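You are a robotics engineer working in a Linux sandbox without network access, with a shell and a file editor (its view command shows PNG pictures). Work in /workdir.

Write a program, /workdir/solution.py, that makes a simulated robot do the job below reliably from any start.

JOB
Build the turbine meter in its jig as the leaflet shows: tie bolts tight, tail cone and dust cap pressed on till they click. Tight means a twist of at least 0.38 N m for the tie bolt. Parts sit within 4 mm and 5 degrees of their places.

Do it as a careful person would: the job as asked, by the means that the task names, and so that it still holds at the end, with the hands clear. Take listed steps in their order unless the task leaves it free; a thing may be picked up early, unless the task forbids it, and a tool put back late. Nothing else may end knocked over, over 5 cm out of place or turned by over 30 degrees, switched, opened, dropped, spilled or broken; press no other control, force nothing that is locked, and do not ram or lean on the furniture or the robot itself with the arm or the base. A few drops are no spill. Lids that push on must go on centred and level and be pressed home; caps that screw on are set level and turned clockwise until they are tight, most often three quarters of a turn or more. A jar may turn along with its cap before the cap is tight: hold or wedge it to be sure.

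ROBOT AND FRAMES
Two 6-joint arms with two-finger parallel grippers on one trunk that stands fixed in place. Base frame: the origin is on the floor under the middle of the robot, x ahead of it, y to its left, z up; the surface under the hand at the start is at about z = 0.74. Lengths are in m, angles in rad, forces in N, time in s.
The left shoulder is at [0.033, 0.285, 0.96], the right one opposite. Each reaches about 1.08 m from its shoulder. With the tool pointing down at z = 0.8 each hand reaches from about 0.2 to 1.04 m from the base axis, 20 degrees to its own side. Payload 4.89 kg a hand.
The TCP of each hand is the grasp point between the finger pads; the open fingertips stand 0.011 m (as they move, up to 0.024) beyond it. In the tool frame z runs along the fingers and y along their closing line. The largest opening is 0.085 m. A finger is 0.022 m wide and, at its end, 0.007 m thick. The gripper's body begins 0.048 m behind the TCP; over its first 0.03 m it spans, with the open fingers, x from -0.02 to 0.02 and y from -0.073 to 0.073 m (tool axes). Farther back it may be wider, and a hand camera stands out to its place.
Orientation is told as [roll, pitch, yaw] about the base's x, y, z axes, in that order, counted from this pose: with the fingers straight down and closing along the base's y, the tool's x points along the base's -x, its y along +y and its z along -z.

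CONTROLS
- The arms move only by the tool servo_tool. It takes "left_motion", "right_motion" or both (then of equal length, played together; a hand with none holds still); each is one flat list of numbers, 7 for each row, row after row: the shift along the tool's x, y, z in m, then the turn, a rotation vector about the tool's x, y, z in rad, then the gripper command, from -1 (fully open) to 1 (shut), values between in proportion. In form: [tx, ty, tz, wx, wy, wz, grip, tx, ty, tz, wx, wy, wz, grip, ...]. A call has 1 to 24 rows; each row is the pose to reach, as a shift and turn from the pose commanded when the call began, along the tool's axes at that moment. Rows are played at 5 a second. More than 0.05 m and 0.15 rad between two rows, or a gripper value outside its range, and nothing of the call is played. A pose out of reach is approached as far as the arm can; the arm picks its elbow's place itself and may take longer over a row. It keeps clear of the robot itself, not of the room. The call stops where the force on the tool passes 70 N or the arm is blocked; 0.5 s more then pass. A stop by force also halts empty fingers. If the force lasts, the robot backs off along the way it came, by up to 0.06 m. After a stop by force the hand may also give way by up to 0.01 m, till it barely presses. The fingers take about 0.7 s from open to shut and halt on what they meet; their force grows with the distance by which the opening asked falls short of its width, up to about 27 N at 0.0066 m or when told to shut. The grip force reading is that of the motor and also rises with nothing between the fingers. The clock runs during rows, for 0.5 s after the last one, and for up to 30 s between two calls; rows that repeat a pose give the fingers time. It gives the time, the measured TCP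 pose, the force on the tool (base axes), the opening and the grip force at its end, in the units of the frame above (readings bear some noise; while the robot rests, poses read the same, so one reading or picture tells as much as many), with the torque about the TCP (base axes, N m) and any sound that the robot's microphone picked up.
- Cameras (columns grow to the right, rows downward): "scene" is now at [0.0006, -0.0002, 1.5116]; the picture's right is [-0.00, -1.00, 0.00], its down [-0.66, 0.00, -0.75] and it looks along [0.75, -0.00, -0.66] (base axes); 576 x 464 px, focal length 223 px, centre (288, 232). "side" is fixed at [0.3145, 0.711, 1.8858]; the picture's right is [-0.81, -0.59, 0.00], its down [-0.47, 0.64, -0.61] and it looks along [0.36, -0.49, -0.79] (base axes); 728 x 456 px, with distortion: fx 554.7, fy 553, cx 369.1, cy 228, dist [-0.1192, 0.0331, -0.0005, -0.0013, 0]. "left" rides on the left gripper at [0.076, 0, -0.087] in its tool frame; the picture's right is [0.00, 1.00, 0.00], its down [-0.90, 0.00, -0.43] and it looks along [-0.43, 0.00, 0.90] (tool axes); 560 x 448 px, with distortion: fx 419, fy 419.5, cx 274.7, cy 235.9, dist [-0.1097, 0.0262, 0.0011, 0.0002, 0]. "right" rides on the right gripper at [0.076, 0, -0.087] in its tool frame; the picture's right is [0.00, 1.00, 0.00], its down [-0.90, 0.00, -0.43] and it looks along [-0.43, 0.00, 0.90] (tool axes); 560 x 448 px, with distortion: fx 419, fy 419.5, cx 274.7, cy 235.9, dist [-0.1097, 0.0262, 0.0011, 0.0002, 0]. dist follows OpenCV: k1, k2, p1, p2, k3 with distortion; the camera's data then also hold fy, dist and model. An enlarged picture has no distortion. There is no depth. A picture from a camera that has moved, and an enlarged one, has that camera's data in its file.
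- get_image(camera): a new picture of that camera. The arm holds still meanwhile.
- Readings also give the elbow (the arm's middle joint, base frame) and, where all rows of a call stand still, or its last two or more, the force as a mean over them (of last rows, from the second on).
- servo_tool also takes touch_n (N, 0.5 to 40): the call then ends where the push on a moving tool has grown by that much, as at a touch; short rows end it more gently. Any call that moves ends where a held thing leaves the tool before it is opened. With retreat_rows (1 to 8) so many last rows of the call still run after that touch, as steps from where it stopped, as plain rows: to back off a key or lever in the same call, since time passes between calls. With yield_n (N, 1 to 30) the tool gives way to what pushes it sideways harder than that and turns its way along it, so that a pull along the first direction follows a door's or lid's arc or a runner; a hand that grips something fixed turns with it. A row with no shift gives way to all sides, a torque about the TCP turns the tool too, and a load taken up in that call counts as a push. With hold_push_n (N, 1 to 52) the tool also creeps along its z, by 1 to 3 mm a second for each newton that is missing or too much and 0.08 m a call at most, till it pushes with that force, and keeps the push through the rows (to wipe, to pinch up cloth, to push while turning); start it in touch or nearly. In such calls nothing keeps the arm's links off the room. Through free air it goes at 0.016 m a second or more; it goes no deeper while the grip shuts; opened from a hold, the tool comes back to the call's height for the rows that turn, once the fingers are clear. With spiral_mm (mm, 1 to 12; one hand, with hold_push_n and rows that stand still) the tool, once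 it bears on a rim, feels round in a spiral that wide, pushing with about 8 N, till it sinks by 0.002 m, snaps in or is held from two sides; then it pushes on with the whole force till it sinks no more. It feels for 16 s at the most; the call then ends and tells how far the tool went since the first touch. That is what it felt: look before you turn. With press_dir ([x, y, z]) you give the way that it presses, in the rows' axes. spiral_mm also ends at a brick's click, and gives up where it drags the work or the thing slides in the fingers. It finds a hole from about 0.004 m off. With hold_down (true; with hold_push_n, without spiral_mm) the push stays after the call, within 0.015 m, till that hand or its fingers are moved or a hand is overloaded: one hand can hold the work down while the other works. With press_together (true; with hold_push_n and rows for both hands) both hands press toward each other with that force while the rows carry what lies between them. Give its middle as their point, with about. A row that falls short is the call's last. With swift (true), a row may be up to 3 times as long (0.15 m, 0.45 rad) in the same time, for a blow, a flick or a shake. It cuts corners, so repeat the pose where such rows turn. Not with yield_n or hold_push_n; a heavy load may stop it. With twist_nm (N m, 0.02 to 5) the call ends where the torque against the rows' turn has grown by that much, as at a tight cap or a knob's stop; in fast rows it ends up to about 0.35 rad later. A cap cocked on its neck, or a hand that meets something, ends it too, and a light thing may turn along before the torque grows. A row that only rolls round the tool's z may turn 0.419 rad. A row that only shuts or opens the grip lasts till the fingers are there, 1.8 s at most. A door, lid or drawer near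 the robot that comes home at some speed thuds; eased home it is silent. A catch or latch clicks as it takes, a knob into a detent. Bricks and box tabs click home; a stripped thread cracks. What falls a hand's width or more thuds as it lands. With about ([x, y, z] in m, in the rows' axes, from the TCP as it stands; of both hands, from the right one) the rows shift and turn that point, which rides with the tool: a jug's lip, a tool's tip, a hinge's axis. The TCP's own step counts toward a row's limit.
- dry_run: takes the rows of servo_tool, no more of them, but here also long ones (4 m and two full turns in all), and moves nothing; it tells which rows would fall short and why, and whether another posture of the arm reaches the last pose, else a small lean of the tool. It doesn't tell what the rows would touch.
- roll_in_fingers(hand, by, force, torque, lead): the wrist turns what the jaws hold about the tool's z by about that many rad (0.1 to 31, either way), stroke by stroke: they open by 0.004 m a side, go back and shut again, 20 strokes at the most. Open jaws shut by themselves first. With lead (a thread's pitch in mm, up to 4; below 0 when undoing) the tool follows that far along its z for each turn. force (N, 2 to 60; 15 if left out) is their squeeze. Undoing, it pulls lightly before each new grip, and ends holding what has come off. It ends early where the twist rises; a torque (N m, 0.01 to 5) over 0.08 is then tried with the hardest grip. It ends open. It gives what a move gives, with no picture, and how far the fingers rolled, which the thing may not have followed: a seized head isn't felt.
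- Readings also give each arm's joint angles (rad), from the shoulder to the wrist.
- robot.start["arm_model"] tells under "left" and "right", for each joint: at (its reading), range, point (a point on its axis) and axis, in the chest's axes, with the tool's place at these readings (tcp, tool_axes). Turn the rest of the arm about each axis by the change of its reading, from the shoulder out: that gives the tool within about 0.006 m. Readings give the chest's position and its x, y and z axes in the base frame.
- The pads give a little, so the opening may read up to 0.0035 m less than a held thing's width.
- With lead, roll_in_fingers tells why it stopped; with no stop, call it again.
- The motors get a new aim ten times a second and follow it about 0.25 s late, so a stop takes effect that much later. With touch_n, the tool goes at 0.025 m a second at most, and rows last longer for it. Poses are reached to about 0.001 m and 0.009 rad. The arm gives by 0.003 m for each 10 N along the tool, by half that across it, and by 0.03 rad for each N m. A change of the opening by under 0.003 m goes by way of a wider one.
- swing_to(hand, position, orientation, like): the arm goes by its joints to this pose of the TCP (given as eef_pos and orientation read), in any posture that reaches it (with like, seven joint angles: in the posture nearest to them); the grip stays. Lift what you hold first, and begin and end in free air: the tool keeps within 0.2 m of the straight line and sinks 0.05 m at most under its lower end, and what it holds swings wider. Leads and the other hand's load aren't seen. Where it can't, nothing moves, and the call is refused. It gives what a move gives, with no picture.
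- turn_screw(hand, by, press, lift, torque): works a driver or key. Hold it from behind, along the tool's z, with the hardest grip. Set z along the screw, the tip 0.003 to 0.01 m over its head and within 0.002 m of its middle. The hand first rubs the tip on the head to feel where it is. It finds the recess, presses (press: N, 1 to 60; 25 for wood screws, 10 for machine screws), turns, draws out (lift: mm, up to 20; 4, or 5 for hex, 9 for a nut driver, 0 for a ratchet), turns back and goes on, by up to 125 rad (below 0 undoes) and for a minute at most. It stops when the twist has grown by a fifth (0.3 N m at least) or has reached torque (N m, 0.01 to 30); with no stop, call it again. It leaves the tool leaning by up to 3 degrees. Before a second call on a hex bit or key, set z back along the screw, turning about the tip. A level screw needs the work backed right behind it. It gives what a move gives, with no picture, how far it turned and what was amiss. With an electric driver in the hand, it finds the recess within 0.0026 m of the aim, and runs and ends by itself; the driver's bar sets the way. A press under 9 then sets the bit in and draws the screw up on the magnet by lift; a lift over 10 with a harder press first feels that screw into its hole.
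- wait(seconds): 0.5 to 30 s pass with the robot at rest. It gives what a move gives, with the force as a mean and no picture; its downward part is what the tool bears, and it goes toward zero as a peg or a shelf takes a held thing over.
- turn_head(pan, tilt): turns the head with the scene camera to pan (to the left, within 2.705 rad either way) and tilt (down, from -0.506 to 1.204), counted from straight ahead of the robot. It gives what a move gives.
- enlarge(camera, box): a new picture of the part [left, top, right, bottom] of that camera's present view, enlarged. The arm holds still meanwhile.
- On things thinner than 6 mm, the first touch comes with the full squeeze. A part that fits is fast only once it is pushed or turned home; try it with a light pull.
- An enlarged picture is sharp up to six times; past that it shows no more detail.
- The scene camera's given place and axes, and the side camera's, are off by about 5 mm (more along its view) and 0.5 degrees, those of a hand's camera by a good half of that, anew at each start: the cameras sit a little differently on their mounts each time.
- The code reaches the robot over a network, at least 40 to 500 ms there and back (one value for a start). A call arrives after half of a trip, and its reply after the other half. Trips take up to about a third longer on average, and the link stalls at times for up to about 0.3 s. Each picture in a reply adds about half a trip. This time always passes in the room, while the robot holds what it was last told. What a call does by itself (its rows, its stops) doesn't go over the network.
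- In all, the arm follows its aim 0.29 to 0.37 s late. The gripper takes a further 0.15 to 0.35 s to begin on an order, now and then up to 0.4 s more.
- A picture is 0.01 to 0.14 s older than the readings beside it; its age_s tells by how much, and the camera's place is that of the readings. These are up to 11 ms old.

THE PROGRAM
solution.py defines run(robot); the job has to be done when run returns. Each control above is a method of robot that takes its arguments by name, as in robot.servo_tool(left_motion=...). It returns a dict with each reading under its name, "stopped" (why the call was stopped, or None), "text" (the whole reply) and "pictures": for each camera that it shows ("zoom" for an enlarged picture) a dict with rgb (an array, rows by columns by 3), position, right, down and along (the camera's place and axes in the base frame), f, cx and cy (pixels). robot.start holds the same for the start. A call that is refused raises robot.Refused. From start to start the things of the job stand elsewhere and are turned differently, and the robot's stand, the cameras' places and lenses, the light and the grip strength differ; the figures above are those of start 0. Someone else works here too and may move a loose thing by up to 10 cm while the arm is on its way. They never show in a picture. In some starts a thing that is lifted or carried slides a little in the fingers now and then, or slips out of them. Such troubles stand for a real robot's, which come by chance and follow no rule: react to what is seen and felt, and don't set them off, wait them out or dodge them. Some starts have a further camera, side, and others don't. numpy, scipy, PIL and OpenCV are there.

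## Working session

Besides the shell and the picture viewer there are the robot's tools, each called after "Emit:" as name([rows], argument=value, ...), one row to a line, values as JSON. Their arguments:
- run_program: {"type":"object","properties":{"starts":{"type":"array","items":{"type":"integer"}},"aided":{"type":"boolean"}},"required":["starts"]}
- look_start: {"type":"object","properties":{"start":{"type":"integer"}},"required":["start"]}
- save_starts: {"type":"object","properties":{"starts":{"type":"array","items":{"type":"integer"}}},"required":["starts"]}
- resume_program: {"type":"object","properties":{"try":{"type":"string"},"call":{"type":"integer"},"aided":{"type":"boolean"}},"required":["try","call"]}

Start 0 reads:
clock: 0.0
left_eef_pos: [0.5278, 0.1891, 1.0455]
left_orientation: [0.0, 0.0, 0.0]
left_wrist_force: [0.0, 0.0, -0.3]
left_moment: [-0.02, 0.0, 0.02]
left_grip_width: 0.0851
left_grasp_force: 0.1
left_joint angles: [0.199, 0.058, 0.0, 1.763, 1.82, 1.571, 0.199]
left_elbow: [0.082, 0.4091, 1.3827]
right_eef_pos: [0.6542, -0.2448, 1.0681]
right_orientation: [0.0, 0.0, 0.0]
right_wrist_force: [-0.4, 0.2, 0.8]
right_moment: [-0.04, 0.0, -0.01]
right_grip_width: 0.0853
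right_grasp_force: 0.1
right_joint angles: [0.068, 0.279, 0.0, 1.44, 1.719, 1.571, 0.068]
right_elbow: [0.1748, -0.4047, 1.3705]
chest position: [0.0, 0.0, 0.96]
chest axes: [[1.0, 0.0, 0.0], [0.0, 1.0, 0.0], [0.0, 0.0, 1.0]]
head pan, tilt: [-0.003, 0.726]
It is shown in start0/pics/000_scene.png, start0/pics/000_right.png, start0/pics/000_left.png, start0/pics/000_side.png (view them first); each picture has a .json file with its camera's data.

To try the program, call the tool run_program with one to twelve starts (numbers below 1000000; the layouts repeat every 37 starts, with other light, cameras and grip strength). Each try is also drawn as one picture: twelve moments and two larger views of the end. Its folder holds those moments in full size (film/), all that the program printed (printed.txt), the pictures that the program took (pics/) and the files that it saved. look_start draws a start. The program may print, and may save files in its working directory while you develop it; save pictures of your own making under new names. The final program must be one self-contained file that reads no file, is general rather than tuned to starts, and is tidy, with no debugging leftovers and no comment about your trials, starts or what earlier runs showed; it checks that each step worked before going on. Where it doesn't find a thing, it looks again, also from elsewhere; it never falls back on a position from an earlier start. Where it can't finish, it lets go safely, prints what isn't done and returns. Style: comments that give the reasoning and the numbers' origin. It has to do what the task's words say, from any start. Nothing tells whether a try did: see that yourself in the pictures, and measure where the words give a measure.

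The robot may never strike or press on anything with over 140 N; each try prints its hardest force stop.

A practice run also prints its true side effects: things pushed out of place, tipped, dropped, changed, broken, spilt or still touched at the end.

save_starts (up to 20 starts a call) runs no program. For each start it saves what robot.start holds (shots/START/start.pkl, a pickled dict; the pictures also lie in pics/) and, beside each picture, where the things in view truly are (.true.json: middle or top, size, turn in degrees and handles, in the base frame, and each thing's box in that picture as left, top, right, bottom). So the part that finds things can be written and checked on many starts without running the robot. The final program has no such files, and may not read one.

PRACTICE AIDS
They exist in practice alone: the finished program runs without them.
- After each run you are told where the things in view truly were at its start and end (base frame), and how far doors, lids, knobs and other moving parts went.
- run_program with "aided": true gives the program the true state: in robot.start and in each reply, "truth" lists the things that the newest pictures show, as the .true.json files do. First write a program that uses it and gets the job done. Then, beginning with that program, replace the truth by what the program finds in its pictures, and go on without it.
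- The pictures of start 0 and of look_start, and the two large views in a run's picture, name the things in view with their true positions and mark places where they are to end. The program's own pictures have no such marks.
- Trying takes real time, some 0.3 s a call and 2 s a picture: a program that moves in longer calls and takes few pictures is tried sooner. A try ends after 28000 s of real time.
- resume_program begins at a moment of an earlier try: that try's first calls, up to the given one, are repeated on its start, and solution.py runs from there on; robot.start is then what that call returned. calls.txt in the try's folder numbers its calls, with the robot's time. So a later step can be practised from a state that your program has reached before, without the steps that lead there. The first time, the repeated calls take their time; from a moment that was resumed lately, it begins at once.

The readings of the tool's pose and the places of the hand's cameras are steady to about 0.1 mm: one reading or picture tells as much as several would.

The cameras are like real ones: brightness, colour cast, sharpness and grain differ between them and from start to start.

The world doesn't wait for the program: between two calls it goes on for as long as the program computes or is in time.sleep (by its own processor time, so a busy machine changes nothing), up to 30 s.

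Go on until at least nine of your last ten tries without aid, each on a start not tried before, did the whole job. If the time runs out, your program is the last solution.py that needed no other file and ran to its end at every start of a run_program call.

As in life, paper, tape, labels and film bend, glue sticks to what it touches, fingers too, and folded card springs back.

```bash
cd /workdir && ls -laR . | head -50 && cat start0/pics/*.json | head -200; nproc; free -g; python3 -V
```

```text
.:
total 16
drwxr-xr-x  4 agent agent 4096 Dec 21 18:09 .
drwxr-xr-x 22 root  root  4096 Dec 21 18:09 ..
drwxr-xr-x  2 agent agent 4096 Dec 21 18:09 pics
drwxr-xr-x  3 agent agent 4096 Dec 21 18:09 start0

./pics:
total 8
drwxr-xr-x 2 agent agent 4096 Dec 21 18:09 .
drwxr-xr-x 4 agent agent 4096 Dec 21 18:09 ..

./start0:
total 12
drwxr-xr-x 3 agent agent 4096 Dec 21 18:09 .
drwxr-xr-x 4 agent agent 4096 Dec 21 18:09 ..
drwxr-xr-x 2 agent agent 4096 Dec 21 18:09 pics

./start0/pics:
total 1460
drwxr-xr-x 2 agent agent   4096 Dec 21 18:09 .
drwxr-xr-x 3 agent agent   4096 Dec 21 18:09 ..
-rw-r--r-- 1 agent agent    272 Jan  1  1970 000_left.json
-rw-r--r-- 1 agent agent 297782 Jan  1  1970 000_left.png
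-rw-r--r-- 1 agent agent    267 Jan  1  1970 000_right.json
-rw-r--r-- 1 agent agent 290461 Jan  1  1970 000_right.png
-rw-r--r-- 1 agent agent    196 Jan  1  1970 000_scene.json
-rw-r--r-- 1 agent agent 381910 Jan  1  1970 000_scene.png
-rw-r--r-- 1 agent agent    278 Jan  1  1970 000_side.json
-rw-r--r-- 1 agent agent 493886 Jan  1  1970 000_side.png
{"position": [0.4522, 0.1888, 1.1322], "right": [-0.001, 1.0, 0.0004], "down": [0.9029, 0.0008, 0.4299], "along": [0.4299, 0.0007, -0.9029], "f": 419.0, "cx": 274.7, "cy": 235.9, "fy": 419.5, "dist": [-0.1097, 0.0262, 0.0011, 0.0002, 0], "model": "radial", "age_s": 0.038}{"position": [0.5782, -0.2452, 1.1545], "right": [-0.0009, 1.0, 0.0], "down": [0.9028, 0.0008, 0.43], "along": [0.43, 0.0004, -0.9028], "f": 419.0, "cx": 274.7, "cy": 235.9, "fy": 419.5, "dist": [-0.1097, 0.0262, 0.0011, 0.0002, 0], "model": "radial", "age_s": 0.049}{"position": [0.0006, -0.0002, 1.5116], "right": [-0.0027, -1.0, 0.0], "down": [-0.6635, 0.0018, -0.7481], "along": [0.7481, -0.002, -0.6635], "f": 223.4, "cx": 288.0, "cy": 232.0, "age_s": 0.051}{"position": [0.3145, 0.711, 1.8858], "right": [-0.8097, -0.5868, 0.0], "down": [-0.4651, 0.6417, -0.6098], "along": [0.3579, -0.4938, -0.7925], "f": 554.7, "cx": 369.1, "cy": 228.0, "fy": 553.0, "dist": [-0.1192, 0.0331, -0.0005, -0.0013, 0], "model": "radial", "age_s": 0.041}2
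               total        used        free      shared  buff/cache   available
Mem:               3           0           3           0           0           3
Swap:              0           0           0
Python 3.13.15
```

View /workdir/start0/pics/000_scene.png

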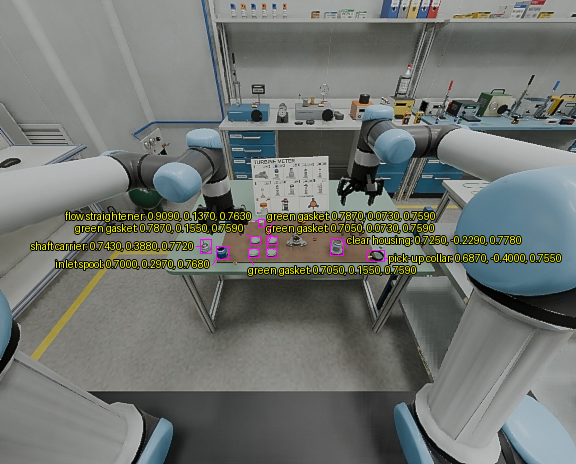

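View /workdir/start0/pics/000_right.png

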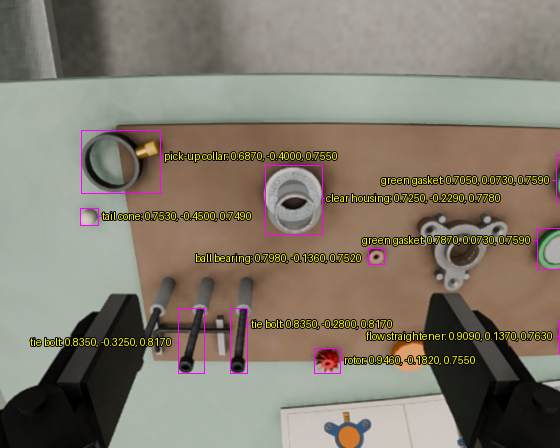

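View /workdir/start0/pics/000_left.png

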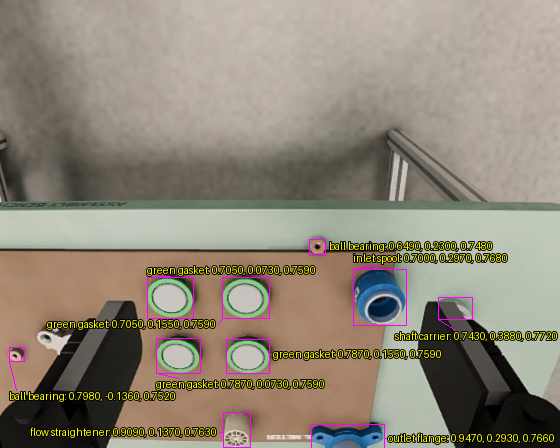

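View /workdir/start0/pics/000_side.png

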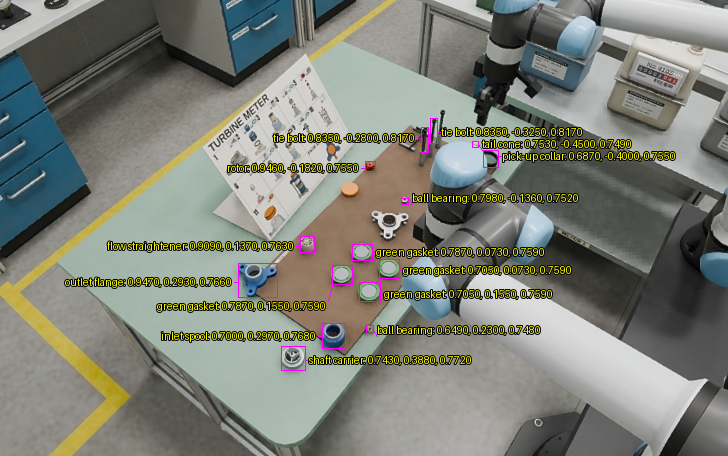

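Emit:
save_starts(starts=[0,1,2,3,4,5,6,7,8,9,10,11])

```text
shots/0: start.pkl, pics/000_scene.true.json, pics/000_right.true.json, pics/000_left.true.json, pics/000_side.true.json
shots/1: start.pkl, pics/000_scene.true.json, pics/000_right.true.json, pics/000_left.true.json, pics/000_side.true.json
shots/2: start.pkl, pics/000_scene.true.json, pics/000_right.true.json, pics/000_left.true.json, pics/000_side.true.json
shots/3: start.pkl, pics/000_scene.true.json, pics/000_right.true.json, pics/000_left.true.json, pics/000_side.true.json
shots/4: start.pkl, pics/000_scene.true.json, pics/000_right.true.json, pics/000_left.true.json, pics/000_side.true.json
shots/5: start.pkl, pics/000_scene.true.json, pics/000_right.true.json, pics/000_left.true.json, pics/000_side.true.json
shots/6: start.pkl, pics/000_scene.true.json, pics/000_right.true.json, pics/000_left.true.json, pics/000_side.true.json
shots/7: start.pkl, pics/000_scene.true.json, pics/000_right.true.json, pics/000_left.true.json, pics/000_side.true.json
shots/8: start.pkl, pics/000_scene.true.json, pics/000_right.true.json, pics/000_left.true.json, pics/000_side.true.json
shots/9: start.pkl, pics/000_scene.true.json, pics/000_right.true.json, pics/000_left.true.json, pics/000_side.true.json
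shots/10: start.pkl, pics/000_scene.true.json, pics/000_right.true.json, pics/000_left.true.json, pics/000_side.true.json
shots/11: start.pkl, pics/000_scene.true.json, pics/000_right.true.json, pics/000_left.true.json, pics/000_side.true.json
```

```bash
cd /workdir && ls -R shots | head -40; cat shots/0/pics/*scene*.true.json; python3 -c "
import pickle
s=pickle.load(open('shots/0/start.pkl','rb'))
for k,v in s.items():
    if k=='pictures':
        for c,p in v.items(): print(c,{a:(b if a!='rgb' else b.shape) for a,b in p.items()})
    else: print(k,v)
"; pip list 2>/dev/null
```

```text
shots:
0
1
10
11
2
3
4
5
6
7
8
9

shots/0:
pics
start.pkl

shots/0/pics:
000_left.json
000_left.png
000_left.true.json
000_right.json
000_right.png
000_right.true.json
000_scene.json
000_scene.png
000_scene.true.json
000_side.json
000_side.png
000_side.true.json

shots/1:
pics
start.pkl

shots/1/pics:
000_left.json
000_left.png
000_left.true.json
{"time_s": 0.0, "things": [{"name": "green gasket", "centre": [0.705, 0.155, 0.759], "size": [0.05, 0.05, 0.004], "yaw": -90.0, "tilt": 0, "foot_top_z": [0.757, 0.761], "box": [248, 248, 259, 257]}, {"name": "green gasket", "centre": [0.705, 0.073, 0.759], "size": [0.05, 0.05, 0.004], "yaw": -90.0, "tilt": 0, "foot_top_z": [0.757, 0.761], "box": [266, 248, 277, 257]}, {"name": "green gasket", "centre": [0.787, 0.155, 0.759], "size": [0.05, 0.05, 0.004], "yaw": -90.0, "tilt": 0, "foot_top_z": [0.757, 0.761], "box": [250, 236, 260, 244]}, {"name": "green gasket", "centre": [0.787, 0.073, 0.759], "size": [0.05, 0.05, 0.004], "yaw": -90.0, "tilt": 0, "foot_top_z": [0.757, 0.761], "box": [267, 236, 277, 244]}, {"name": "inlet spool", "centre": [0.7, 0.297, 0.768], "size": [0.05, 0.05, 0.04], "yaw": 18.0, "tilt": 0, "foot_top_z": [0.748, 0.788],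 "box": [216, 246, 228, 259]}, {"name": "flow straightener", "centre": [0.909, 0.137, 0.763], "size": [0.032, 0.032, 0.03], "yaw": 146.0, "tilt": 0, "foot_top_z": [0.748, 0.778], "box": [258, 219, 264, 227]}, {"name": "shaft carrier", "centre": [0.743, 0.388, 0.772], "size": [0.05, 0.05, 0.064], "yaw": -89.0, "tilt": 0, "foot_top_z": [0.74, 0.804], "box": [200, 239, 211, 253]}, {"name": "ball bearing", "centre": [0.649, 0.23, 0.748], "size": [0.016, 0.016, 0.008], "yaw": -86.0, "tilt": 41, "foot_top_z": [0.739, 0.757]}, {"name": "ball bearing", "centre": [0.798, -0.136, 0.752], "size": [0.016, 0.016, 0.008], "yaw": 86.0, "tilt": 0, "foot_top_z": [0.748, 0.756]}, {"name": "rotor", "centre": [0.946, -0.182, 0.755], "size": [0.03, 0.03, 0.014], "yaw": -176.0, "tilt": 0, "foot_top_z": [0.748, 0.762]}, {"name": "clear housing", "centre": [0.725, -0.229, 0.778], "size": [0.058, 0.058, 0.06], "yaw": -117.0, "tilt": 0, "foot_top_z": [0.748, 0.808], "box": [330, 239, 343, 255]}, {"name": "pick-up collar", "centre": [0.687, -0.4, 0.755], "size": [0.059, 0.08, 0.014], "yaw": -162.0, "tilt": 1, "foot_top_z": [0.747, 0.763], "box": [367, 250, 384, 261]}, {"name": "outlet flange", "centre": [0.947, 0.293, 0.766], "size": [0.096, 0.087, 0.036], "yaw": 29.0, "tilt": 0, "foot_top_z": [0.748, 0.784]}, {"name": "tail cone", "centre": [0.753, -0.45, 0.749], "size": [0.016, 0.016, 0.018], "yaw": -80.0, "tilt": 0, "foot_top_z": [0.74, 0.758]}, {"name": "tie bolt", "centre": [0.835, -0.28, 0.817], "size": [0.013, 0.013, 0.138], "yaw": -90.0, "tilt": 0, "foot_top_z": [0.748, 0.886]}, {"name": "tie bolt", "centre": [0.835, -0.325, 0.817], "size": [0.013, 0.013, 0.138], "yaw": -90.0, "tilt": 0, "foot_top_z": [0.748, 0.886]}]}stopped None
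text clock: 0.0
left_eef_pos: [0.5278, 0.1891, 1.0455]
left_orientation: [0.0, 0.0, 0.0]
left_wrist_force: [0.0, 0.0, -0.3]
left_moment: [-0.02, 0.0, 0.02]
left_grip_width: 0.0851
left_grasp_force: 0.1
left_joint angles: [0.199, 0.058, 0.0, 1.763, 1.82, 1.571, 0.199]
left_elbow: [0.082, 0.4091, 1.3827]
right_eef_pos: [0.6542, -0.2448, 1.0681]
right_orientation: [0.0, 0.0, 0.0]
right_wrist_force: [-0.4, 0.2, 0.8]
right_moment: [-0.04, 0.0, -0.01]
right_grip_width: 0.0853
right_grasp_force: 0.1
right_joint angles: [0.068, 0.279, 0.0, 1.44, 1.719, 1.571, 0.068]
right_elbow: [0.1748, -0.4047, 1.3705]
chest position: [0.0, 0.0, 0.96]
chest axes: [[1.0, 0.0, 0.0], [0.0, 1.0, 0.0], [0.0, 0.0, 1.0]]
head pan, tilt: [-0.003, 0.726]
clock 0.0
left_eef_pos [0.5278, 0.1891, 1.0455]
left_orientation [0.0, 0.0, 0.0]
left_wrist_force [0.0, 0.0, -0.3]
left_moment [-0.02, 0.0, 0.02]
left_grip_width 0.0851
left_grasp_force 0.1
left_joint angles [0.199, 0.058, 0.0, 1.763, 1.82, 1.571, 0.199]
left_elbow [0.082, 0.4091, 1.3827]
right_eef_pos [0.6542, -0.2448, 1.0681]
right_orientation [0.0, 0.0, 0.0]
right_wrist_force [-0.4, 0.2, 0.8]
right_moment [-0.04, 0.0, -0.01]
right_grip_width 0.0853
right_grasp_force 0.1
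right_joint angles [0.068, 0.279, 0.0, 1.44, 1.719, 1.571, 0.068]
right_elbow [0.1748, -0.4047, 1.3705]
chest position [0.0, 0.0, 0.96]
chest axes [[1.0, 0.0, 0.0], [0.0, 1.0, 0.0], [0.0, 0.0, 1.0]]
head pan, tilt [-0.003, 0.726]
scene {'position': array([ 6.0000e-04, -2.0000e-04,  1.5116e+00]), 'right': array([-0.0027, -1.    ,  0.    ]), 'down': array([-0.6635,  0.0018, -0.7481]), 'along': array([ 0.7481, -0.002 , -0.6635]), 'f': 223.4, 'cx': 288.0, 'cy': 232.0, 'age_s': 0.051, 'rgb': (464, 576, 3)}
right {'position': array([ 0.5782, -0.2452,  1.1545]), 'right': array([-9.e-04,  1.e+00,  0.e+00]), 'down': array([9.028e-01, 8.000e-04, 4.300e-01]), 'along': array([ 4.300e-01,  4.000e-04, -9.028e-01]), 'f': 419.0, 'cx': 274.7, 'cy': 235.9, 'fy': 419.5, 'dist': array([-0.1097,  0.0262,  0.0011,  0.0002,  0.    ]), 'model': 'radial', 'age_s': 0.049, 'rgb': (448, 560, 3)}
left {'position': array([0.4522, 0.1888, 1.1322]), 'right': array([-1.e-03,  1.e+00,  4.e-04]), 'down': array([9.029e-01, 8.000e-04, 4.299e-01]), 'along': array([ 4.299e-01,  7.000e-04, -9.029e-01]), 'f': 419.0, 'cx': 274.7, 'cy': 235.9, 'fy': 419.5, 'dist': array([-0.1097,  0.0262,  0.0011,  0.0002,  0.    ]), 'model': 'radial', 'age_s': 0.038, 'rgb': (448, 560, 3)}
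side {'position': array([0.3145, 0.711 , 1.8858]), 'right': array([-0.8097, -0.5868,  0.    ]), 'down': array([-0.4651,  0.6417, -0.6098]), 'along': array([ 0.3579, -0.4938, -0.7925]), 'f': 554.7, 'cx': 369.1, 'cy': 228.0, 'fy': 553.0, 'dist': array([-0.1192,  0.0331, -0.0005, -0.0013,  0.    ]), 'model': 'radial', 'age_s': 0.041, 'rgb': (456, 728, 3)}
arm_model {'left': {'at': [0.19879, 0.05707, 0.0, 1.76348, 1.82055, 1.5708, 0.19879], 'range': [[-2.96706, 2.96706], [-1.65806, 1.95477], [0.0, 0.0], [0.03491, 2.86234], [-1.15192, 4.76475], [-2.96706, 2.96706], [-3.05433, 3.05433]], 'point': [[0.06, 0.42, 0.0], [0.0328, 0.2847, 0.0], [0.0328, 0.2847, 0.0], [0.0824, 0.4084, 0.4243], [0.4547, 0.3334, 0.3274], [0.4297, 0.2089, 0.3274], [0.5277, 0.1891, 0.2274]], 'axis': [[0.0, 0.0, -1.0], [0.1974, 0.9803, 0.0], [0.0, 0.0, 0.0], [0.1974, 0.9803, 0.0], [-0.1974, -0.9803, 0.0], [0.9803, -0.1974, 0.0], [0.0, 0.0001, 1.0]], 'slides': [False, False, False, False, False, False, False], 'tcp': [0.5277, 0.1891, 0.0854], 'tool_axes': [[-1.0, 0.0, 0.0], [0.0, 1.0, -0.0001], [0.0, -0.0001, -1.0]]}, 'right': {'at': [0.06877, 0.27978, 0.0, 1.44025, 1.72002, 1.5708, 0.06877], 'range': [[-2.96706, 2.96706], [-1.65806, 1.95477], [0.0, 0.0], [0.03491, 2.86234], [-1.15192, 4.76475], [-2.96706, 2.96706], [-3.05433, 3.05433]], 'point': [[0.06, -0.42, 0.0], [0.0505, -0.2823, 0.0], [0.0505, -0.2823, 0.0], [0.1766, -0.405, 0.4085], [0.5633, -0.3783, 0.3502], [0.5546, -0.2516, 0.3502], [0.6543, -0.2448, 0.2502]], 'axis': [[0.0, 0.0, 1.0], [-0.0687, 0.9976, 0.0], [0.0, 0.0, 0.0], [-0.0687, 0.9976, 0.0], [0.0687, -0.9976, 0.0], [-0.9976, -0.0687, 0.0], [0.0, -0.0001, -1.0]], 'slides': [False, False, False, False, False, False, False], 'tcp': [0.6543, -0.2448, 0.1082], 'tool_axes': [[-1.0, 0.0, 0.0], [0.0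, 1.0, -0.0001], [0.0, -0.0001, -1.0]]}}
```

```bash
cd /workdir && python3 - <<'E'
import json,glob
for s in range(12):
    seen={}
    for f in glob.glob(f'shots/{s}/pics/*.true.json'):
        d=json.load(open(f))
        for t in d['things']:
            seen[(t['name'],tuple(t.get('centre',t.get('top',[]))))]=t
    print('--- start',s, sorted(f.split('_')[-1] for f in glob.glob(f'shots/{s}/pics/*.png')))
    for k,t in sorted(seen.items()):
        print('  ',{a:b for a,b in t.items() if a!='box'}) if s<2 else print('  ',t['name'],t.get('centre'),t.get('yaw'),t.get('tilt'))
E
python3 -c "
import numpy,scipy,cv2,PIL;print(numpy.__version__,scipy.__version__,cv2.__version__,PIL.__version__)"; python3 -c "import matplotlib; print(matplotlib.__version__)"; python3 -c "import torch"; python3 -c "import sklearn"; which gcc g++ cc
```

```text
--- start 0 ['left.png', 'right.png', 'scene.png', 'side.png']
   {'name': 'ball bearing', 'centre': [0.649, 0.23, 0.748], 'size': [0.016, 0.016, 0.008], 'yaw': -86.0, 'tilt': 41, 'foot_top_z': [0.739, 0.757]}
   {'name': 'ball bearing', 'centre': [0.798, -0.136, 0.752], 'size': [0.016, 0.016, 0.008], 'yaw': 86.0, 'tilt': 0, 'foot_top_z': [0.748, 0.756]}
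   {'name': 'clear housing', 'centre': [0.725, -0.229, 0.778], 'size': [0.058, 0.058, 0.06], 'yaw': -117.0, 'tilt': 0, 'foot_top_z': [0.748, 0.808]}
   {'name': 'flow straightener', 'centre': [0.909, 0.137, 0.763], 'size': [0.032, 0.032, 0.03], 'yaw': 146.0, 'tilt': 0, 'foot_top_z': [0.748, 0.778]}
   {'name': 'green gasket', 'centre': [0.705, 0.073, 0.759], 'size': [0.05, 0.05, 0.004], 'yaw': -90.0, 'tilt': 0, 'foot_top_z': [0.757, 0.761]}
   {'name': 'green gasket', 'centre': [0.705, 0.155, 0.759], 'size': [0.05, 0.05, 0.004], 'yaw': -90.0, 'tilt': 0, 'foot_top_z': [0.757, 0.761]}
   {'name': 'green gasket', 'centre': [0.787, 0.073, 0.759], 'size': [0.05, 0.05, 0.004], 'yaw': -90.0, 'tilt': 0, 'foot_top_z': [0.757, 0.761]}
   {'name': 'green gasket', 'centre': [0.787, 0.155, 0.759], 'size': [0.05, 0.05, 0.004], 'yaw': -90.0, 'tilt': 0, 'foot_top_z': [0.757, 0.761]}
   {'name': 'inlet spool', 'centre': [0.7, 0.297, 0.768], 'size': [0.05, 0.05, 0.04], 'yaw': 18.0, 'tilt': 0, 'foot_top_z': [0.748, 0.788]}
   {'name': 'outlet flange', 'centre': [0.947, 0.293, 0.766], 'size': [0.096, 0.087, 0.036], 'yaw': 29.0, 'tilt': 0, 'foot_top_z': [0.748, 0.784]}
   {'name': 'pick-up collar', 'centre': [0.687, -0.4, 0.755], 'size': [0.059, 0.08, 0.014], 'yaw': -162.0, 'tilt': 1, 'foot_top_z': [0.747, 0.763]}
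   {'name': 'rotor', 'centre': [0.946, -0.182, 0.755], 'size': [0.03, 0.03, 0.014], 'yaw': -176.0, 'tilt': 0, 'foot_top_z': [0.748, 0.762]}
   {'name': 'shaft carrier', 'centre': [0.743, 0.388, 0.772], 'size': [0.05, 0.05, 0.064], 'yaw': -89.0, 'tilt': 0, 'foot_top_z': [0.74, 0.804]}
   {'name': 'tail cone', 'centre': [0.753, -0.45, 0.749], 'size': [0.016, 0.016, 0.018], 'yaw': -80.0, 'tilt': 0, 'foot_top_z': [0.74, 0.758]}
   {'name': 'tie bolt', 'centre': [0.835, -0.325, 0.817], 'size': [0.013, 0.013, 0.138], 'yaw': -90.0, 'tilt': 0, 'foot_top_z': [0.748, 0.886]}
   {'name': 'tie bolt', 'centre': [0.835, -0.28, 0.817], 'size': [0.013, 0.013, 0.138], 'yaw': -90.0, 'tilt': 0, 'foot_top_z': [0.748, 0.886]}
--- start 1 ['left.png', 'right.png', 'scene.png', 'side.png']
   {'name': 'ball bearing', 'centre': [0.767, -0.047, 0.752], 'size': [0.016, 0.016, 0.008], 'yaw': 65.0, 'tilt': 0, 'foot_top_z': [0.748, 0.756]}
   {'name': 'ball bearing', 'centre': [0.966, -0.029, 0.752], 'size': [0.016, 0.016, 0.008], 'yaw': -56.0, 'tilt': 0, 'foot_top_z': [0.748, 0.756]}
   {'name': 'clear housing', 'centre': [0.752, -0.171, 0.778], 'size': [0.058, 0.058, 0.06], 'yaw': -102.0, 'tilt': 0, 'foot_top_z': [0.748, 0.808]}
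   {'name': 'flow straightener', 'centre': [0.903, -0.178, 0.763], 'size': [0.032, 0.032, 0.03], 'yaw': -177.0, 'tilt': 0, 'foot_top_z': [0.748, 0.778]}
   {'name': 'green gasket', 'centre': [0.755, 0.123, 0.759], 'size': [0.05, 0.05, 0.004], 'yaw': -90.0, 'tilt': 0, 'foot_top_z': [0.757, 0.761]}
   {'name': 'green gasket', 'centre': [0.755, 0.205, 0.759], 'size': [0.05, 0.05, 0.004], 'yaw': -90.0, 'tilt': 0, 'foot_top_z': [0.757, 0.761]}
   {'name': 'green gasket', 'centre': [0.837, 0.123, 0.759], 'size': [0.05, 0.05, 0.004], 'yaw': -90.0, 'tilt': 0, 'foot_top_z': [0.757, 0.761]}
   {'name': 'green gasket', 'centre': [0.837, 0.205, 0.759], 'size': [0.05, 0.05, 0.004], 'yaw': -90.0, 'tilt': 0, 'foot_top_z': [0.757, 0.761]}
   {'name': 'inlet spool', 'centre': [0.759, 0.338, 0.768], 'size': [0.05, 0.05, 0.04], 'yaw': -109.0, 'tilt': 0, 'foot_top_z': [0.748, 0.788]}
   {'name': 'outlet flange', 'centre': [0.956, 0.152, 0.766], 'size': [0.096, 0.087, 0.036], 'yaw': -111.0, 'tilt': 0, 'foot_top_z': [0.748, 0.784]}
   {'name': 'pick-up collar', 'centre': [0.821, -0.303, 0.755], 'size': [0.059, 0.08, 0.014], 'yaw': 152.0, 'tilt': 0, 'foot_top_z': [0.748, 0.762]}
   {'name': 'rotor', 'centre': [0.763, 0.026, 0.755], 'size': [0.03, 0.03, 0.014], 'yaw': 3.0, 'tilt': 0, 'foot_top_z': [0.748, 0.762]}
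   {'name': 'shaft carrier', 'centre': [0.846, 0.409, 0.772], 'size': [0.05, 0.05, 0.064], 'yaw': 84.0, 'tilt': 0, 'foot_top_z': [0.74, 0.804]}
   {'name': 'tail cone', 'centre': [0.812, -0.214, 0.757], 'size': [0.016, 0.016, 0.018], 'yaw': 135.0, 'tilt': 0, 'foot_top_z': [0.748, 0.766]}
   {'name': 'tie bolt', 'centre': [0.885, -0.275, 0.817], 'size': [0.013, 0.013, 0.138], 'yaw': -90.0, 'tilt': 0, 'foot_top_z': [0.748, 0.886]}
   {'name': 'tie bolt', 'centre': [0.885, -0.23, 0.817], 'size': [0.013, 0.013, 0.138], 'yaw': -90.0, 'tilt': 0, 'foot_top_z': [0.748, 0.886]}
--- start 2 ['left.png', 'right.png', 'scene.png', 'side.png']
   ball bearing [0.814, -0.234, 0.752] 122.0 0
   ball bearing [0.961, -0.24, 0.752] 40.0 0
   clear housing [0.725, -0.297, 0.778] -168.0 0
   flow straightener [0.745, -0.111, 0.763] -39.0 0
   green gasket [0.755, 0.023, 0.759] -90.0 0
   green gasket [0.755, 0.105, 0.759] -90.0 0
   green gasket [0.837, 0.023, 0.759] -90.0 0
   green gasket [0.837, 0.105, 0.759] -90.0 0
   inlet spool [0.922, 0.043, 0.768] 69.0 0
   outlet flange [0.939, 0.29, 0.763] -87.0 7
   pick-up collar [0.774, -0.503, 0.747] -157.0 0
   rotor [0.88, -0.279, 0.755] -85.0 0
   shaft carrier [0.783, 0.291, 0.776] -45.0 10
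   tail cone [0.912, 0.102, 0.757] -114.0 0
   tie bolt [0.885, -0.375, 0.817] -90.0 0
   tie bolt [0.885, -0.33, 0.817] -90.0 0
--- start 3 ['left.png', 'right.png', 'scene.png', 'side.png']
   ball bearing [0.362, -0.545, 0.744] -64.0 0
   ball bearing [0.424, -0.511, 0.752] 68.0 0
   clear housing [0.285, -0.83, 0.77] 70.0 0
   flow straightener [0.782, -0.479, 0.763] 136.0 0
   green gasket [0.621, -0.376, 0.759] -135.0 0
   green gasket [0.679, -0.434, 0.759] -135.0 0
   green gasket [0.679, -0.318, 0.759] -135.0 0
   green gasket [0.737, -0.376, 0.759] -135.0 0
   inlet spool [0.726, -0.221, 0.768] 46.0 0
   outlet flange [0.881, -0.353, 0.766] 130.0 0
   pick-up collar [0.274, -0.667, 0.755] 118.0 13
   rotor [0.548, -0.457, 0.755] 81.0 0
   shaft carrier [0.818, -0.275, 0.78] -19.0 0
   tail cone [0.578, -0.693, 0.757] 1.0 0
   tie bolt [0.432, -0.749, 0.817] -135.0 0
   tie bolt [0.463, -0.718, 0.817] -135.0 0
--- start 4 ['left.png', 'right.png', 'scene.png', 'side.png']
   ball bearing [0.822, -0.138, 0.752] -167.0 0
   ball bearing [0.99, 0.216, 0.752] -142.0 0
   clear housing [0.909, -0.421, 0.77] 18.0 0
   flow straightener [0.99, -0.037, 0.763] 4.0 0
   green gasket [0.755, 0.123, 0.759] -90.0 0
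   green gasket [0.755, 0.205, 0.759] -90.0 0
   green gasket [0.837, 0.123, 0.759] -90.0 0
   green gasket [0.837, 0.205, 0.759] -90.0 0
   inlet spool [0.689, 0.288, 0.765] 33.0 13
   outlet flange [0.842, 0.449, 0.758] -22.0 0
   pick-up collar [0.735, -0.021, 0.755] 60.0 0
   rotor [0.834, -0.227, 0.755] 26.0 0
   shaft carrier [0.913, 0.125, 0.78] 49.0 0
   tail cone [0.738, -0.113, 0.757] 30.0 0
   tie bolt [0.885, -0.275, 0.817] -90.0 0
   tie bolt [0.885, -0.23, 0.817] -90.0 0
--- start 5 ['left.png', 'right.png', 'scene.png', 'side.png']
   ball bearing [0.675, -0.086, 0.744] -12.0 0
   ball bearing [0.735, -0.127, 0.752] -44.0 0
   clear housing [0.824, -0.161, 0.778] 142.0 0
   flow straightener [0.993, 0.131, 0.763] -165.0 0
   green gasket [0.755, 0.123, 0.759] -90.0 0
   green gasket [0.755, 0.205, 0.759] -90.0 0
   green gasket [0.837, 0.123, 0.759] -90.0 0
   green gasket [0.837, 0.205, 0.759] -90.0 0
   inlet spool [0.709, 0.308, 0.768] 98.0 0
   outlet flange [0.94, 0.225, 0.766] -70.0 0
   pick-up collar [0.767, -0.291, 0.755] 165.0 0
   rotor [0.723, 0.006, 0.755] -66.0 0
   shaft carrier [0.924, 0.387, 0.776] 50.0 11
   tail cone [0.983, 0.061, 0.757] -145.0 0
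   tie bolt [0.885, -0.275, 0.817] -90.0 0
   tie bolt [0.885, -0.23, 0.817] -90.0 0
--- start 6 ['left.png', 'right.png', 'scene.png', 'side.png']
   ball bearing [0.624, 0.045, 0.744] 42.0 0
   ball bearing [0.626, 0.141, 0.744] 120.0 0
   clear housing [0.691, -0.16, 0.778] 132.0 0
   flow straightener [0.68, -0.076, 0.763] 15.0 0
   green gasket [0.705, 0.073, 0.759] -90.0 0
   green gasket [0.705, 0.155, 0.759] -90.0 0
   green gasket [0.787, 0.073, 0.759] -90.0 0
   green gasket [0.787, 0.155, 0.759] -90.0 0
   inlet spool [0.676, 0.384, 0.76] 107.0 0
   outlet flange [0.897, 0.118, 0.766] -23.0 0
   pick-up collar [0.716, -0.423, 0.751] -55.0 11
   rotor [0.893, -0.177, 0.755] 65.0 0
   shaft carrier [0.778, 0.337, 0.776] 80.0 11
   tail cone [0.659, -0.284, 0.757] -176.0 0
   tie bolt [0.835, -0.325, 0.817] -90.0 0
   tie bolt [0.835, -0.28, 0.817] -90.0 0
--- start 7 ['left.png', 'right.png', 'scene.png', 'side.png']
   ball bearing [0.621, 0.041, 0.744] -69.0 0
   ball bearing [0.864, -0.388, 0.752] -20.0 0
   clear housing [0.697, -0.37, 0.778] -121.0 0
   flow straightener [0.673, 0.019, 0.763] -86.0 0
   green gasket [0.705, 0.073, 0.759] -90.0 0
   green gasket [0.705, 0.155, 0.759] -90.0 0
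   green gasket [0.787, 0.073, 0.759] -90.0 0
   green gasket [0.787, 0.155, 0.759] -90.0 0
   inlet spool [0.753, 0.254, 0.768] 113.0 0
   outlet flange [0.897, 0.293, 0.766] 15.0 0
   pick-up collar [0.895, -0.48, 0.747] -121.0 0
   rotor [0.632, -0.086, 0.747] -70.0 0
   shaft carrier [0.633, 0.144, 0.776] -7.0 11
   tail cone [0.624, -0.156, 0.749] 63.0 0
   tie bolt [0.835, -0.325, 0.817] -90.0 0
   tie bolt [0.835, -0.28, 0.817] -90.0 0
--- start 8 ['left.png', 'right.png', 'scene.png', 'side.png']
   ball bearing [0.979, 0.211, 0.752] 179.0 0
   ball bearing [1.013, 0.28, 0.744] 72.0 0
   clear housing [0.688, -0.224, 0.775] -112.0 12
   flow straightener [0.909, -0.078, 0.763] -105.0 0
   green gasket [0.755, 0.123, 0.759] -90.0 0
   green gasket [0.755, 0.205, 0.759] -90.0 0
   green gasket [0.837, 0.123, 0.759] -90.0 0
   green gasket [0.837, 0.205, 0.759] -90.0 0
   inlet spool [0.813, 0.376, 0.766] 9.0 15
   outlet flange [0.983, 0.377, 0.765] -106.0 7
   pick-up collar [0.955, -0.187, 0.755] 70.0 0
   rotor [0.714, -0.363, 0.752] -53.0 24
   shaft carrier [0.7, 0.349, 0.778] -164.0 17
   tail cone [0.936, -0.03, 0.757] -166.0 0
   tie bolt [0.885, -0.275, 0.817] -90.0 0
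   tie bolt [0.885, -0.23, 0.817] -90.0 0
--- start 9 ['left.png', 'right.png', 'scene.png', 'side.png']
   ball bearing [0.673, 0.183, 0.744] 158.0 0
   ball bearing [0.844, -0.231, 0.752] -146.0 0
   clear housing [0.916, -0.418, 0.77] 115.0 0
   flow straightener [0.747, -0.099, 0.763] -138.0 0
   green gasket [0.755, 0.123, 0.759] -90.0 0
   green gasket [0.755, 0.205, 0.759] -90.0 0
   green gasket [0.837, 0.123, 0.759] -90.0 0
   green gasket [0.837, 0.205, 0.759] -90.0 0
   inlet spool [0.825, 0.388, 0.764] -26.0 10
   outlet flange [0.982, 0.315, 0.766] -31.0 0
   pick-up collar [0.742, -0.279, 0.755] 103.0 0
   rotor [0.978, 0.04, 0.755] 6.0 0
   shaft carrier [0.848, 0.29, 0.78] 77.0 0
   tail cone [1.0, 0.167, 0.757] 138.0 0
   tie bolt [0.885, -0.275, 0.817] -90.0 0
   tie bolt [0.885, -0.23, 0.817] -90.0 0
--- start 10 ['left.png', 'right.png', 'scene.png', 'side.png']
   ball bearing [0.625, -0.164, 0.744] -160.0 0
   ball bearing [0.799, -0.274, 0.752] -75.0 0
   clear housing [0.806, -0.479, 0.774] 2.0 10
   flow straightener [0.69, 0.219, 0.763] 88.0 0
   green gasket [0.705, 0.023, 0.759] -90.0 0
   green gasket [0.705, 0.105, 0.759] -90.0 0
   green gasket [0.787, 0.023, 0.759] -90.0 0
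   green gasket [0.787, 0.105, 0.759] -90.0 0
   inlet spool [0.786, 0.249, 0.768] 111.0 0
   outlet flange [0.963, 0.223, 0.765] -168.0 10
   pick-up collar [0.711, -0.43, 0.755] -54.0 0
   rotor [0.723, -0.265, 0.755] -101.0 0
   shaft carrier [0.901, -0.047, 0.78] 42.0 0
   tail cone [0.841, -0.182, 0.757] -36.0 0
   tie bolt [0.835, -0.375, 0.817] -90.0 0
   tie bolt [0.835, -0.33, 0.817] -90.0 0
--- start 11 ['left.png', 'right.png', 'scene.png', 'side.png']
   ball bearing [0.779, -0.372, 0.752] 151.0 0
   ball bearing [0.824, 0.107, 0.752] 138.0 0
   clear housing [0.66, -0.364, 0.778] -170.0 0
   flow straightener [0.855, -0.236, 0.763] 76.0 0
   green gasket [0.705, -0.027, 0.759] -90.0 0
   green gasket [0.705, 0.055, 0.759] -90.0 0
   green gasket [0.787, -0.027, 0.759] -90.0 0
   green gasket [0.787, 0.055, 0.759] -90.0 0
   inlet spool [0.806, 0.23, 0.765] 176.0 13
   outlet flange [0.938, 0.21, 0.766] 60.0 8
   pick-up collar [0.686, -0.489, 0.755] -41.0 0
   rotor [0.915, -0.107, 0.755] 88.0 0
   shaft carrier [0.887, 0.091, 0.78] 133.0 0
   tail cone [0.69, -0.09, 0.757] 68.0 0
   tie bolt [0.835, -0.425, 0.817] -90.0 0
   tie bolt [0.835, -0.38, 0.817] -90.0 0
2.3.5 1.16.1 4.12.0 12.3.0Traceback (most recent call last):
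  File "<string>", line 1, in <module>
    import matplotlib; print(matplotlib.__version__)
    ^^^^^^^^^^^^^^^^^
ModuleNotFoundError: No module named 'matplotlib'
Traceback (most recent call last):
  File "<string>", line 1, in <module>
    import torch
ModuleNotFoundError: No module named 'torch'
Traceback (most recent call last):
  File "<string>", line 1, in <module>
    import sklearn
ModuleNotFoundError: No module named 'sklearn'
which: no gcc in (/usr/local/sbin:/usr/local/bin:/usr/sbin:/usr/bin:/sbin:/bin)
which: no g++ in (/usr/local/sbin:/usr/local/bin:/usr/sbin:/usr/bin:/sbin:/bin)
which: no cc in (/usr/local/sbin:/usr/local/bin:/usr/sbin:/usr/bin:/sbin:/bin)
```

```bash
cd /workdir && cat > solution.py <<'E'
import numpy as np
def run(robot):
    r=robot.enlarge(camera="scene", box=[245,150,335,222])
    print(r['text'])
    print({k:v for k,v in r['pictures']['zoom'].items() if k!='rgb'}, r['pictures']['zoom']['rgb'].shape)
    r=robot.enlarge(camera="side", box=[200,45,375,245])
    r=robot.enlarge(camera="right", box=[400,200,520,300])
    r=robot.enlarge(camera="right", box=[130,260,280,385])
    print(r['text'])
    print(robot.start.get('truth'))
E
```

```text
(no output)
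```

Emit:
run_program(starts=[0], aided=true)

```text
start 0: the program ran to its end; ended at 1 s after 4 calls; force stops 0; side effects: none; picture: runs/002_start0/film.png
truly, at the start (base frame, m): green gasket middle [0.705, 0.155, 0.759], turned -90.0 degrees; green gasket middle [0.705, 0.073, 0.759], turned -90.0 degrees; green gasket middle [0.787, 0.155, 0.759], turned -90.0 degrees; green gasket middle [0.787, 0.073, 0.759], turned -90.0 degrees; inlet spool middle [0.7, 0.297, 0.768], turned 18.0 degrees; flow straightener middle [0.909, 0.137, 0.763], turned 146.0 degrees; shaft carrier middle [0.743, 0.388, 0.772], turned -89.0 degrees; ball bearing middle [0.649, 0.23, 0.748], turned -86.0 degrees; ball bearing middle [0.798, -0.136, 0.752], turned 86.0 degrees; rotor middle [0.946, -0.182, 0.755], turned -176.0 degrees; clear housing middle [0.725, -0.229, 0.778], turned -117.0 degrees; pick-up collar middle [0.687, -0.4, 0.755], turned -162.0 degrees; outlet flange middle [0.947, 0.293, 0.766], turned 29.0 degrees; tail cone middle [0.753, -0.45, 0.749], turned -80.0 degrees; tie bolt middle [0.835, -0.28, 0.817], turned -90.0 degrees; tie bolt middle [0.835, -0.325, 0.817], turned -90.0 degrees
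truly, at the end (base frame, m): green gasket middle [0.705, 0.155, 0.759], turned -90.0 degrees; green gasket middle [0.705, 0.073, 0.759], turned -90.0 degrees; green gasket middle [0.787, 0.155, 0.759], turned -90.0 degrees; green gasket middle [0.787, 0.073, 0.759], turned -90.0 degrees; inlet spool middle [0.7, 0.297, 0.768], turned 18.0 degrees; flow straightener middle [0.909, 0.137, 0.763], turned 146.0 degrees; shaft carrier middle [0.743, 0.388, 0.772], turned -89.0 degrees; ball bearing middle [0.649, 0.23, 0.748], turned -86.0 degrees; ball bearing middle [0.798, -0.136, 0.752], turned 86.0 degrees; rotor middle [0.946, -0.182, 0.755], turned -176.0 degrees; clear housing middle [0.725, -0.229, 0.778], turned -117.0 degrees; pick-up collar middle [0.687, -0.4, 0.755], turned -162.0 degrees; outlet flange middle [0.947, 0.293, 0.766], turned 29.0 degrees; tail cone middle [0.753, -0.45, 0.749], turned -80.0 degrees; tie bolt middle [0.835, -0.28, 0.817], turned -90.0 degrees; tie bolt middle [0.835, -0.325, 0.817], turned -90.0 degrees
), 'down': array([-0.6635,  0.0018, -0.7481]), 'along': array([ 0.7481, -0.002 , -0.6636]), 'f': 1429.8, 'cx': 275.2, 'cy': 526.4, 'age_s': 0.033} (464, 576, 3)
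3.46 times; it has an f, cx and cy of its own
[{'name': 'green gasket', 'centre': [0.705, 0.155, 0.759], 'size': [0.05, 0.05, 0.004], 'yaw': -90.0, 'tilt': 0, 'foot_top_z': [0.757, 0.761]}, {'name': 'green gasket', 'centre': [0.705, 0.073, 0.759], 'size': [0.05, 0.05, 0.004], 'yaw': -90.0, 'tilt': 0, 'foot_top_z': [0.757, 0.761]}, {'name': 'green gasket', 'centre': [0.787, 0.155, 0.759], 'size': [0.05, 0.05, 0.004], 'yaw': -90.0, 'tilt': 0, 'foot_top_z': [0.757, 0.761]}, {'name': 'green gasket', 'centre': [0.787, 0.073, 0.759], 'size': [0.05, 0.05, 0.004], 'yaw': -90.0, 'tilt': 0, 'foot_top_z': [0.757, 0.761]}, {'name': 'inlet spool', 'centre': [0.7, 0.297, 0.768], 'size': [0.05, 0.05, 0.04], 'yaw': 18.0, 'tilt': 0, 'foot_top_z': [0.748, 0.788]}, {'name': 'flow straightener', 'centre': [0.909, 0.137, 0.763], 'size': [0.032, 0.032, 0.03], 'yaw': 146.0, 'tilt': 0, 'foot_top_z': [0.748, 0.778]}, {'name': 'shaft carrier', 'centre': [0.743, 0.388, 0.772], 'size': [0.05, 0.05, 0.064], 'yaw': -89.0, 'tilt': 0, 'foot_top_z': [0.74, 0.804]}, {'name': 'ball bearing', 'centre': [0.649, 0.23, 0.748], 'size': [0.016, 0.016, 0.008], 'yaw': -86.0, 'tilt': 41, 'foot_top_z': [0.739, 0.757]}, {'name': 'ball bearing', 'centre': [0.798, -0.136, 0.752], 'size': [0.016, 0.016, 0.008], 'yaw': 86.0, 'tilt': 0, 'foot_top_z': [0.748, 0.756]}, {'name': 'rotor', 'centre': [0.946, -0.182, 0.755], 'size': [0.03, 0.03, 0.014], 'yaw': -176.0, 'tilt': 0, 'foot_top_z': [0.748, 0.762]}, {'name': 'clear housing', 'centre': [0.725, -0.229, 0.778], 'size': [0.058, 0.058, 0.06], 'yaw': -117.0, 'tilt': 0, 'foot_top_z': [0.748, 0.808]}, {'name': 'pick-up collar', 'centre': [0.687, -0.4, 0.755], 'size': [0.059, 0.08, 0.014], 'yaw': -162.0, 'tilt': 1, 'foot_top_z': [0.747, 0.763]}, {'name': 'outlet flange', 'centre':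 [0.947, 0.293, 0.766], 'size': [0.096, 0.087, 0.036], 'yaw': 29.0, 'tilt': 0, 'foot_top_z': [0.748, 0.784]}, {'name': 'tail cone', 'centre': [0.753, -0.45, 0.749], 'size': [0.016, 0.016, 0.018], 'yaw': -80.0, 'tilt': 0, 'foot_top_z': [0.74, 0.758]}, {'name': 'tie bolt', 'centre': [0.835, -0.28, 0.817], 'size': [0.013, 0.013, 0.138], 'yaw': -90.0, 'tilt': 0, 'foot_top_z': [0.748, 0.886]}, {'name': 'tie bolt', 'centre': [0.835, -0.325, 0.817], 'size': [0.013, 0.013, 0.138], 'yaw': -90.0, 'tilt': 0, 'foot_top_z': [0.748, 0.886]}]
```

```bash
cd /workdir && ls -R runs | head -50; cat runs/002_start0/calls.txt; cat runs/002_start0/printed.txt | cut -c1-400
```

```text
runs:
002_start0

runs/002_start0:
calls.txt
film
film.png
pics
printed.txt
solution.py

runs/002_start0/film:
00_0s.png
01_0s.png
02_0s.png
03_0s.png
04_0s.png
05_0s.png
06_1s.png
07_1s.png
08_1s.png
09_1s.png
10_1s.png
11_1s.png

runs/002_start0/pics:
000_left.json
000_left.png
000_right.json
000_right.png
000_scene.json
000_scene.png
000_side.json
000_side.png
001_zoom.json
001_zoom.png
002_zoom.json
002_zoom.png
003_zoom.json
003_zoom.png
004_zoom.json
004_zoom.png
1 0.1 s enlarge
2 0.3 s enlarge
3 0.5 s enlarge
4 0.7 s enlarge
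6.40 times; it has an f, cx and cy of its own
{'position': array([ 6.0000e-04, -2.0000e-04,  1.5116e+00]), 'right': array([-0.0027, -1.    ,  0.    ]), 'down': array([-0.6635,  0.0018, -0.7481]), 'along': array([ 0.7481, -0.002 , -0.6636]), 'f': 1429.8, 'cx': 275.2, 'cy': 526.4, 'age_s': 0.033} (464, 576, 3)
3.46 times; it has an f, cx and cy of its own
[{'name': 'green gasket', 'centre': [0.705, 0.155, 0.759], 'size': [0.05, 0.05, 0.004], 'yaw': -90.0, 'tilt': 0, 'foot_top_z': [0.757, 0.761]}, {'name': 'green gasket', 'centre': [0.705, 0.073, 0.759], 'size': [0.05, 0.05, 0.004], 'yaw': -90.0, 'tilt': 0, 'foot_top_z': [0.757, 0.761]}, {'name': 'green gasket', 'centre': [0.787, 0.155, 0.759], 'size': [0.05, 0.05, 0.004], 'yaw': -90.0, 'tilt': 0, '
```

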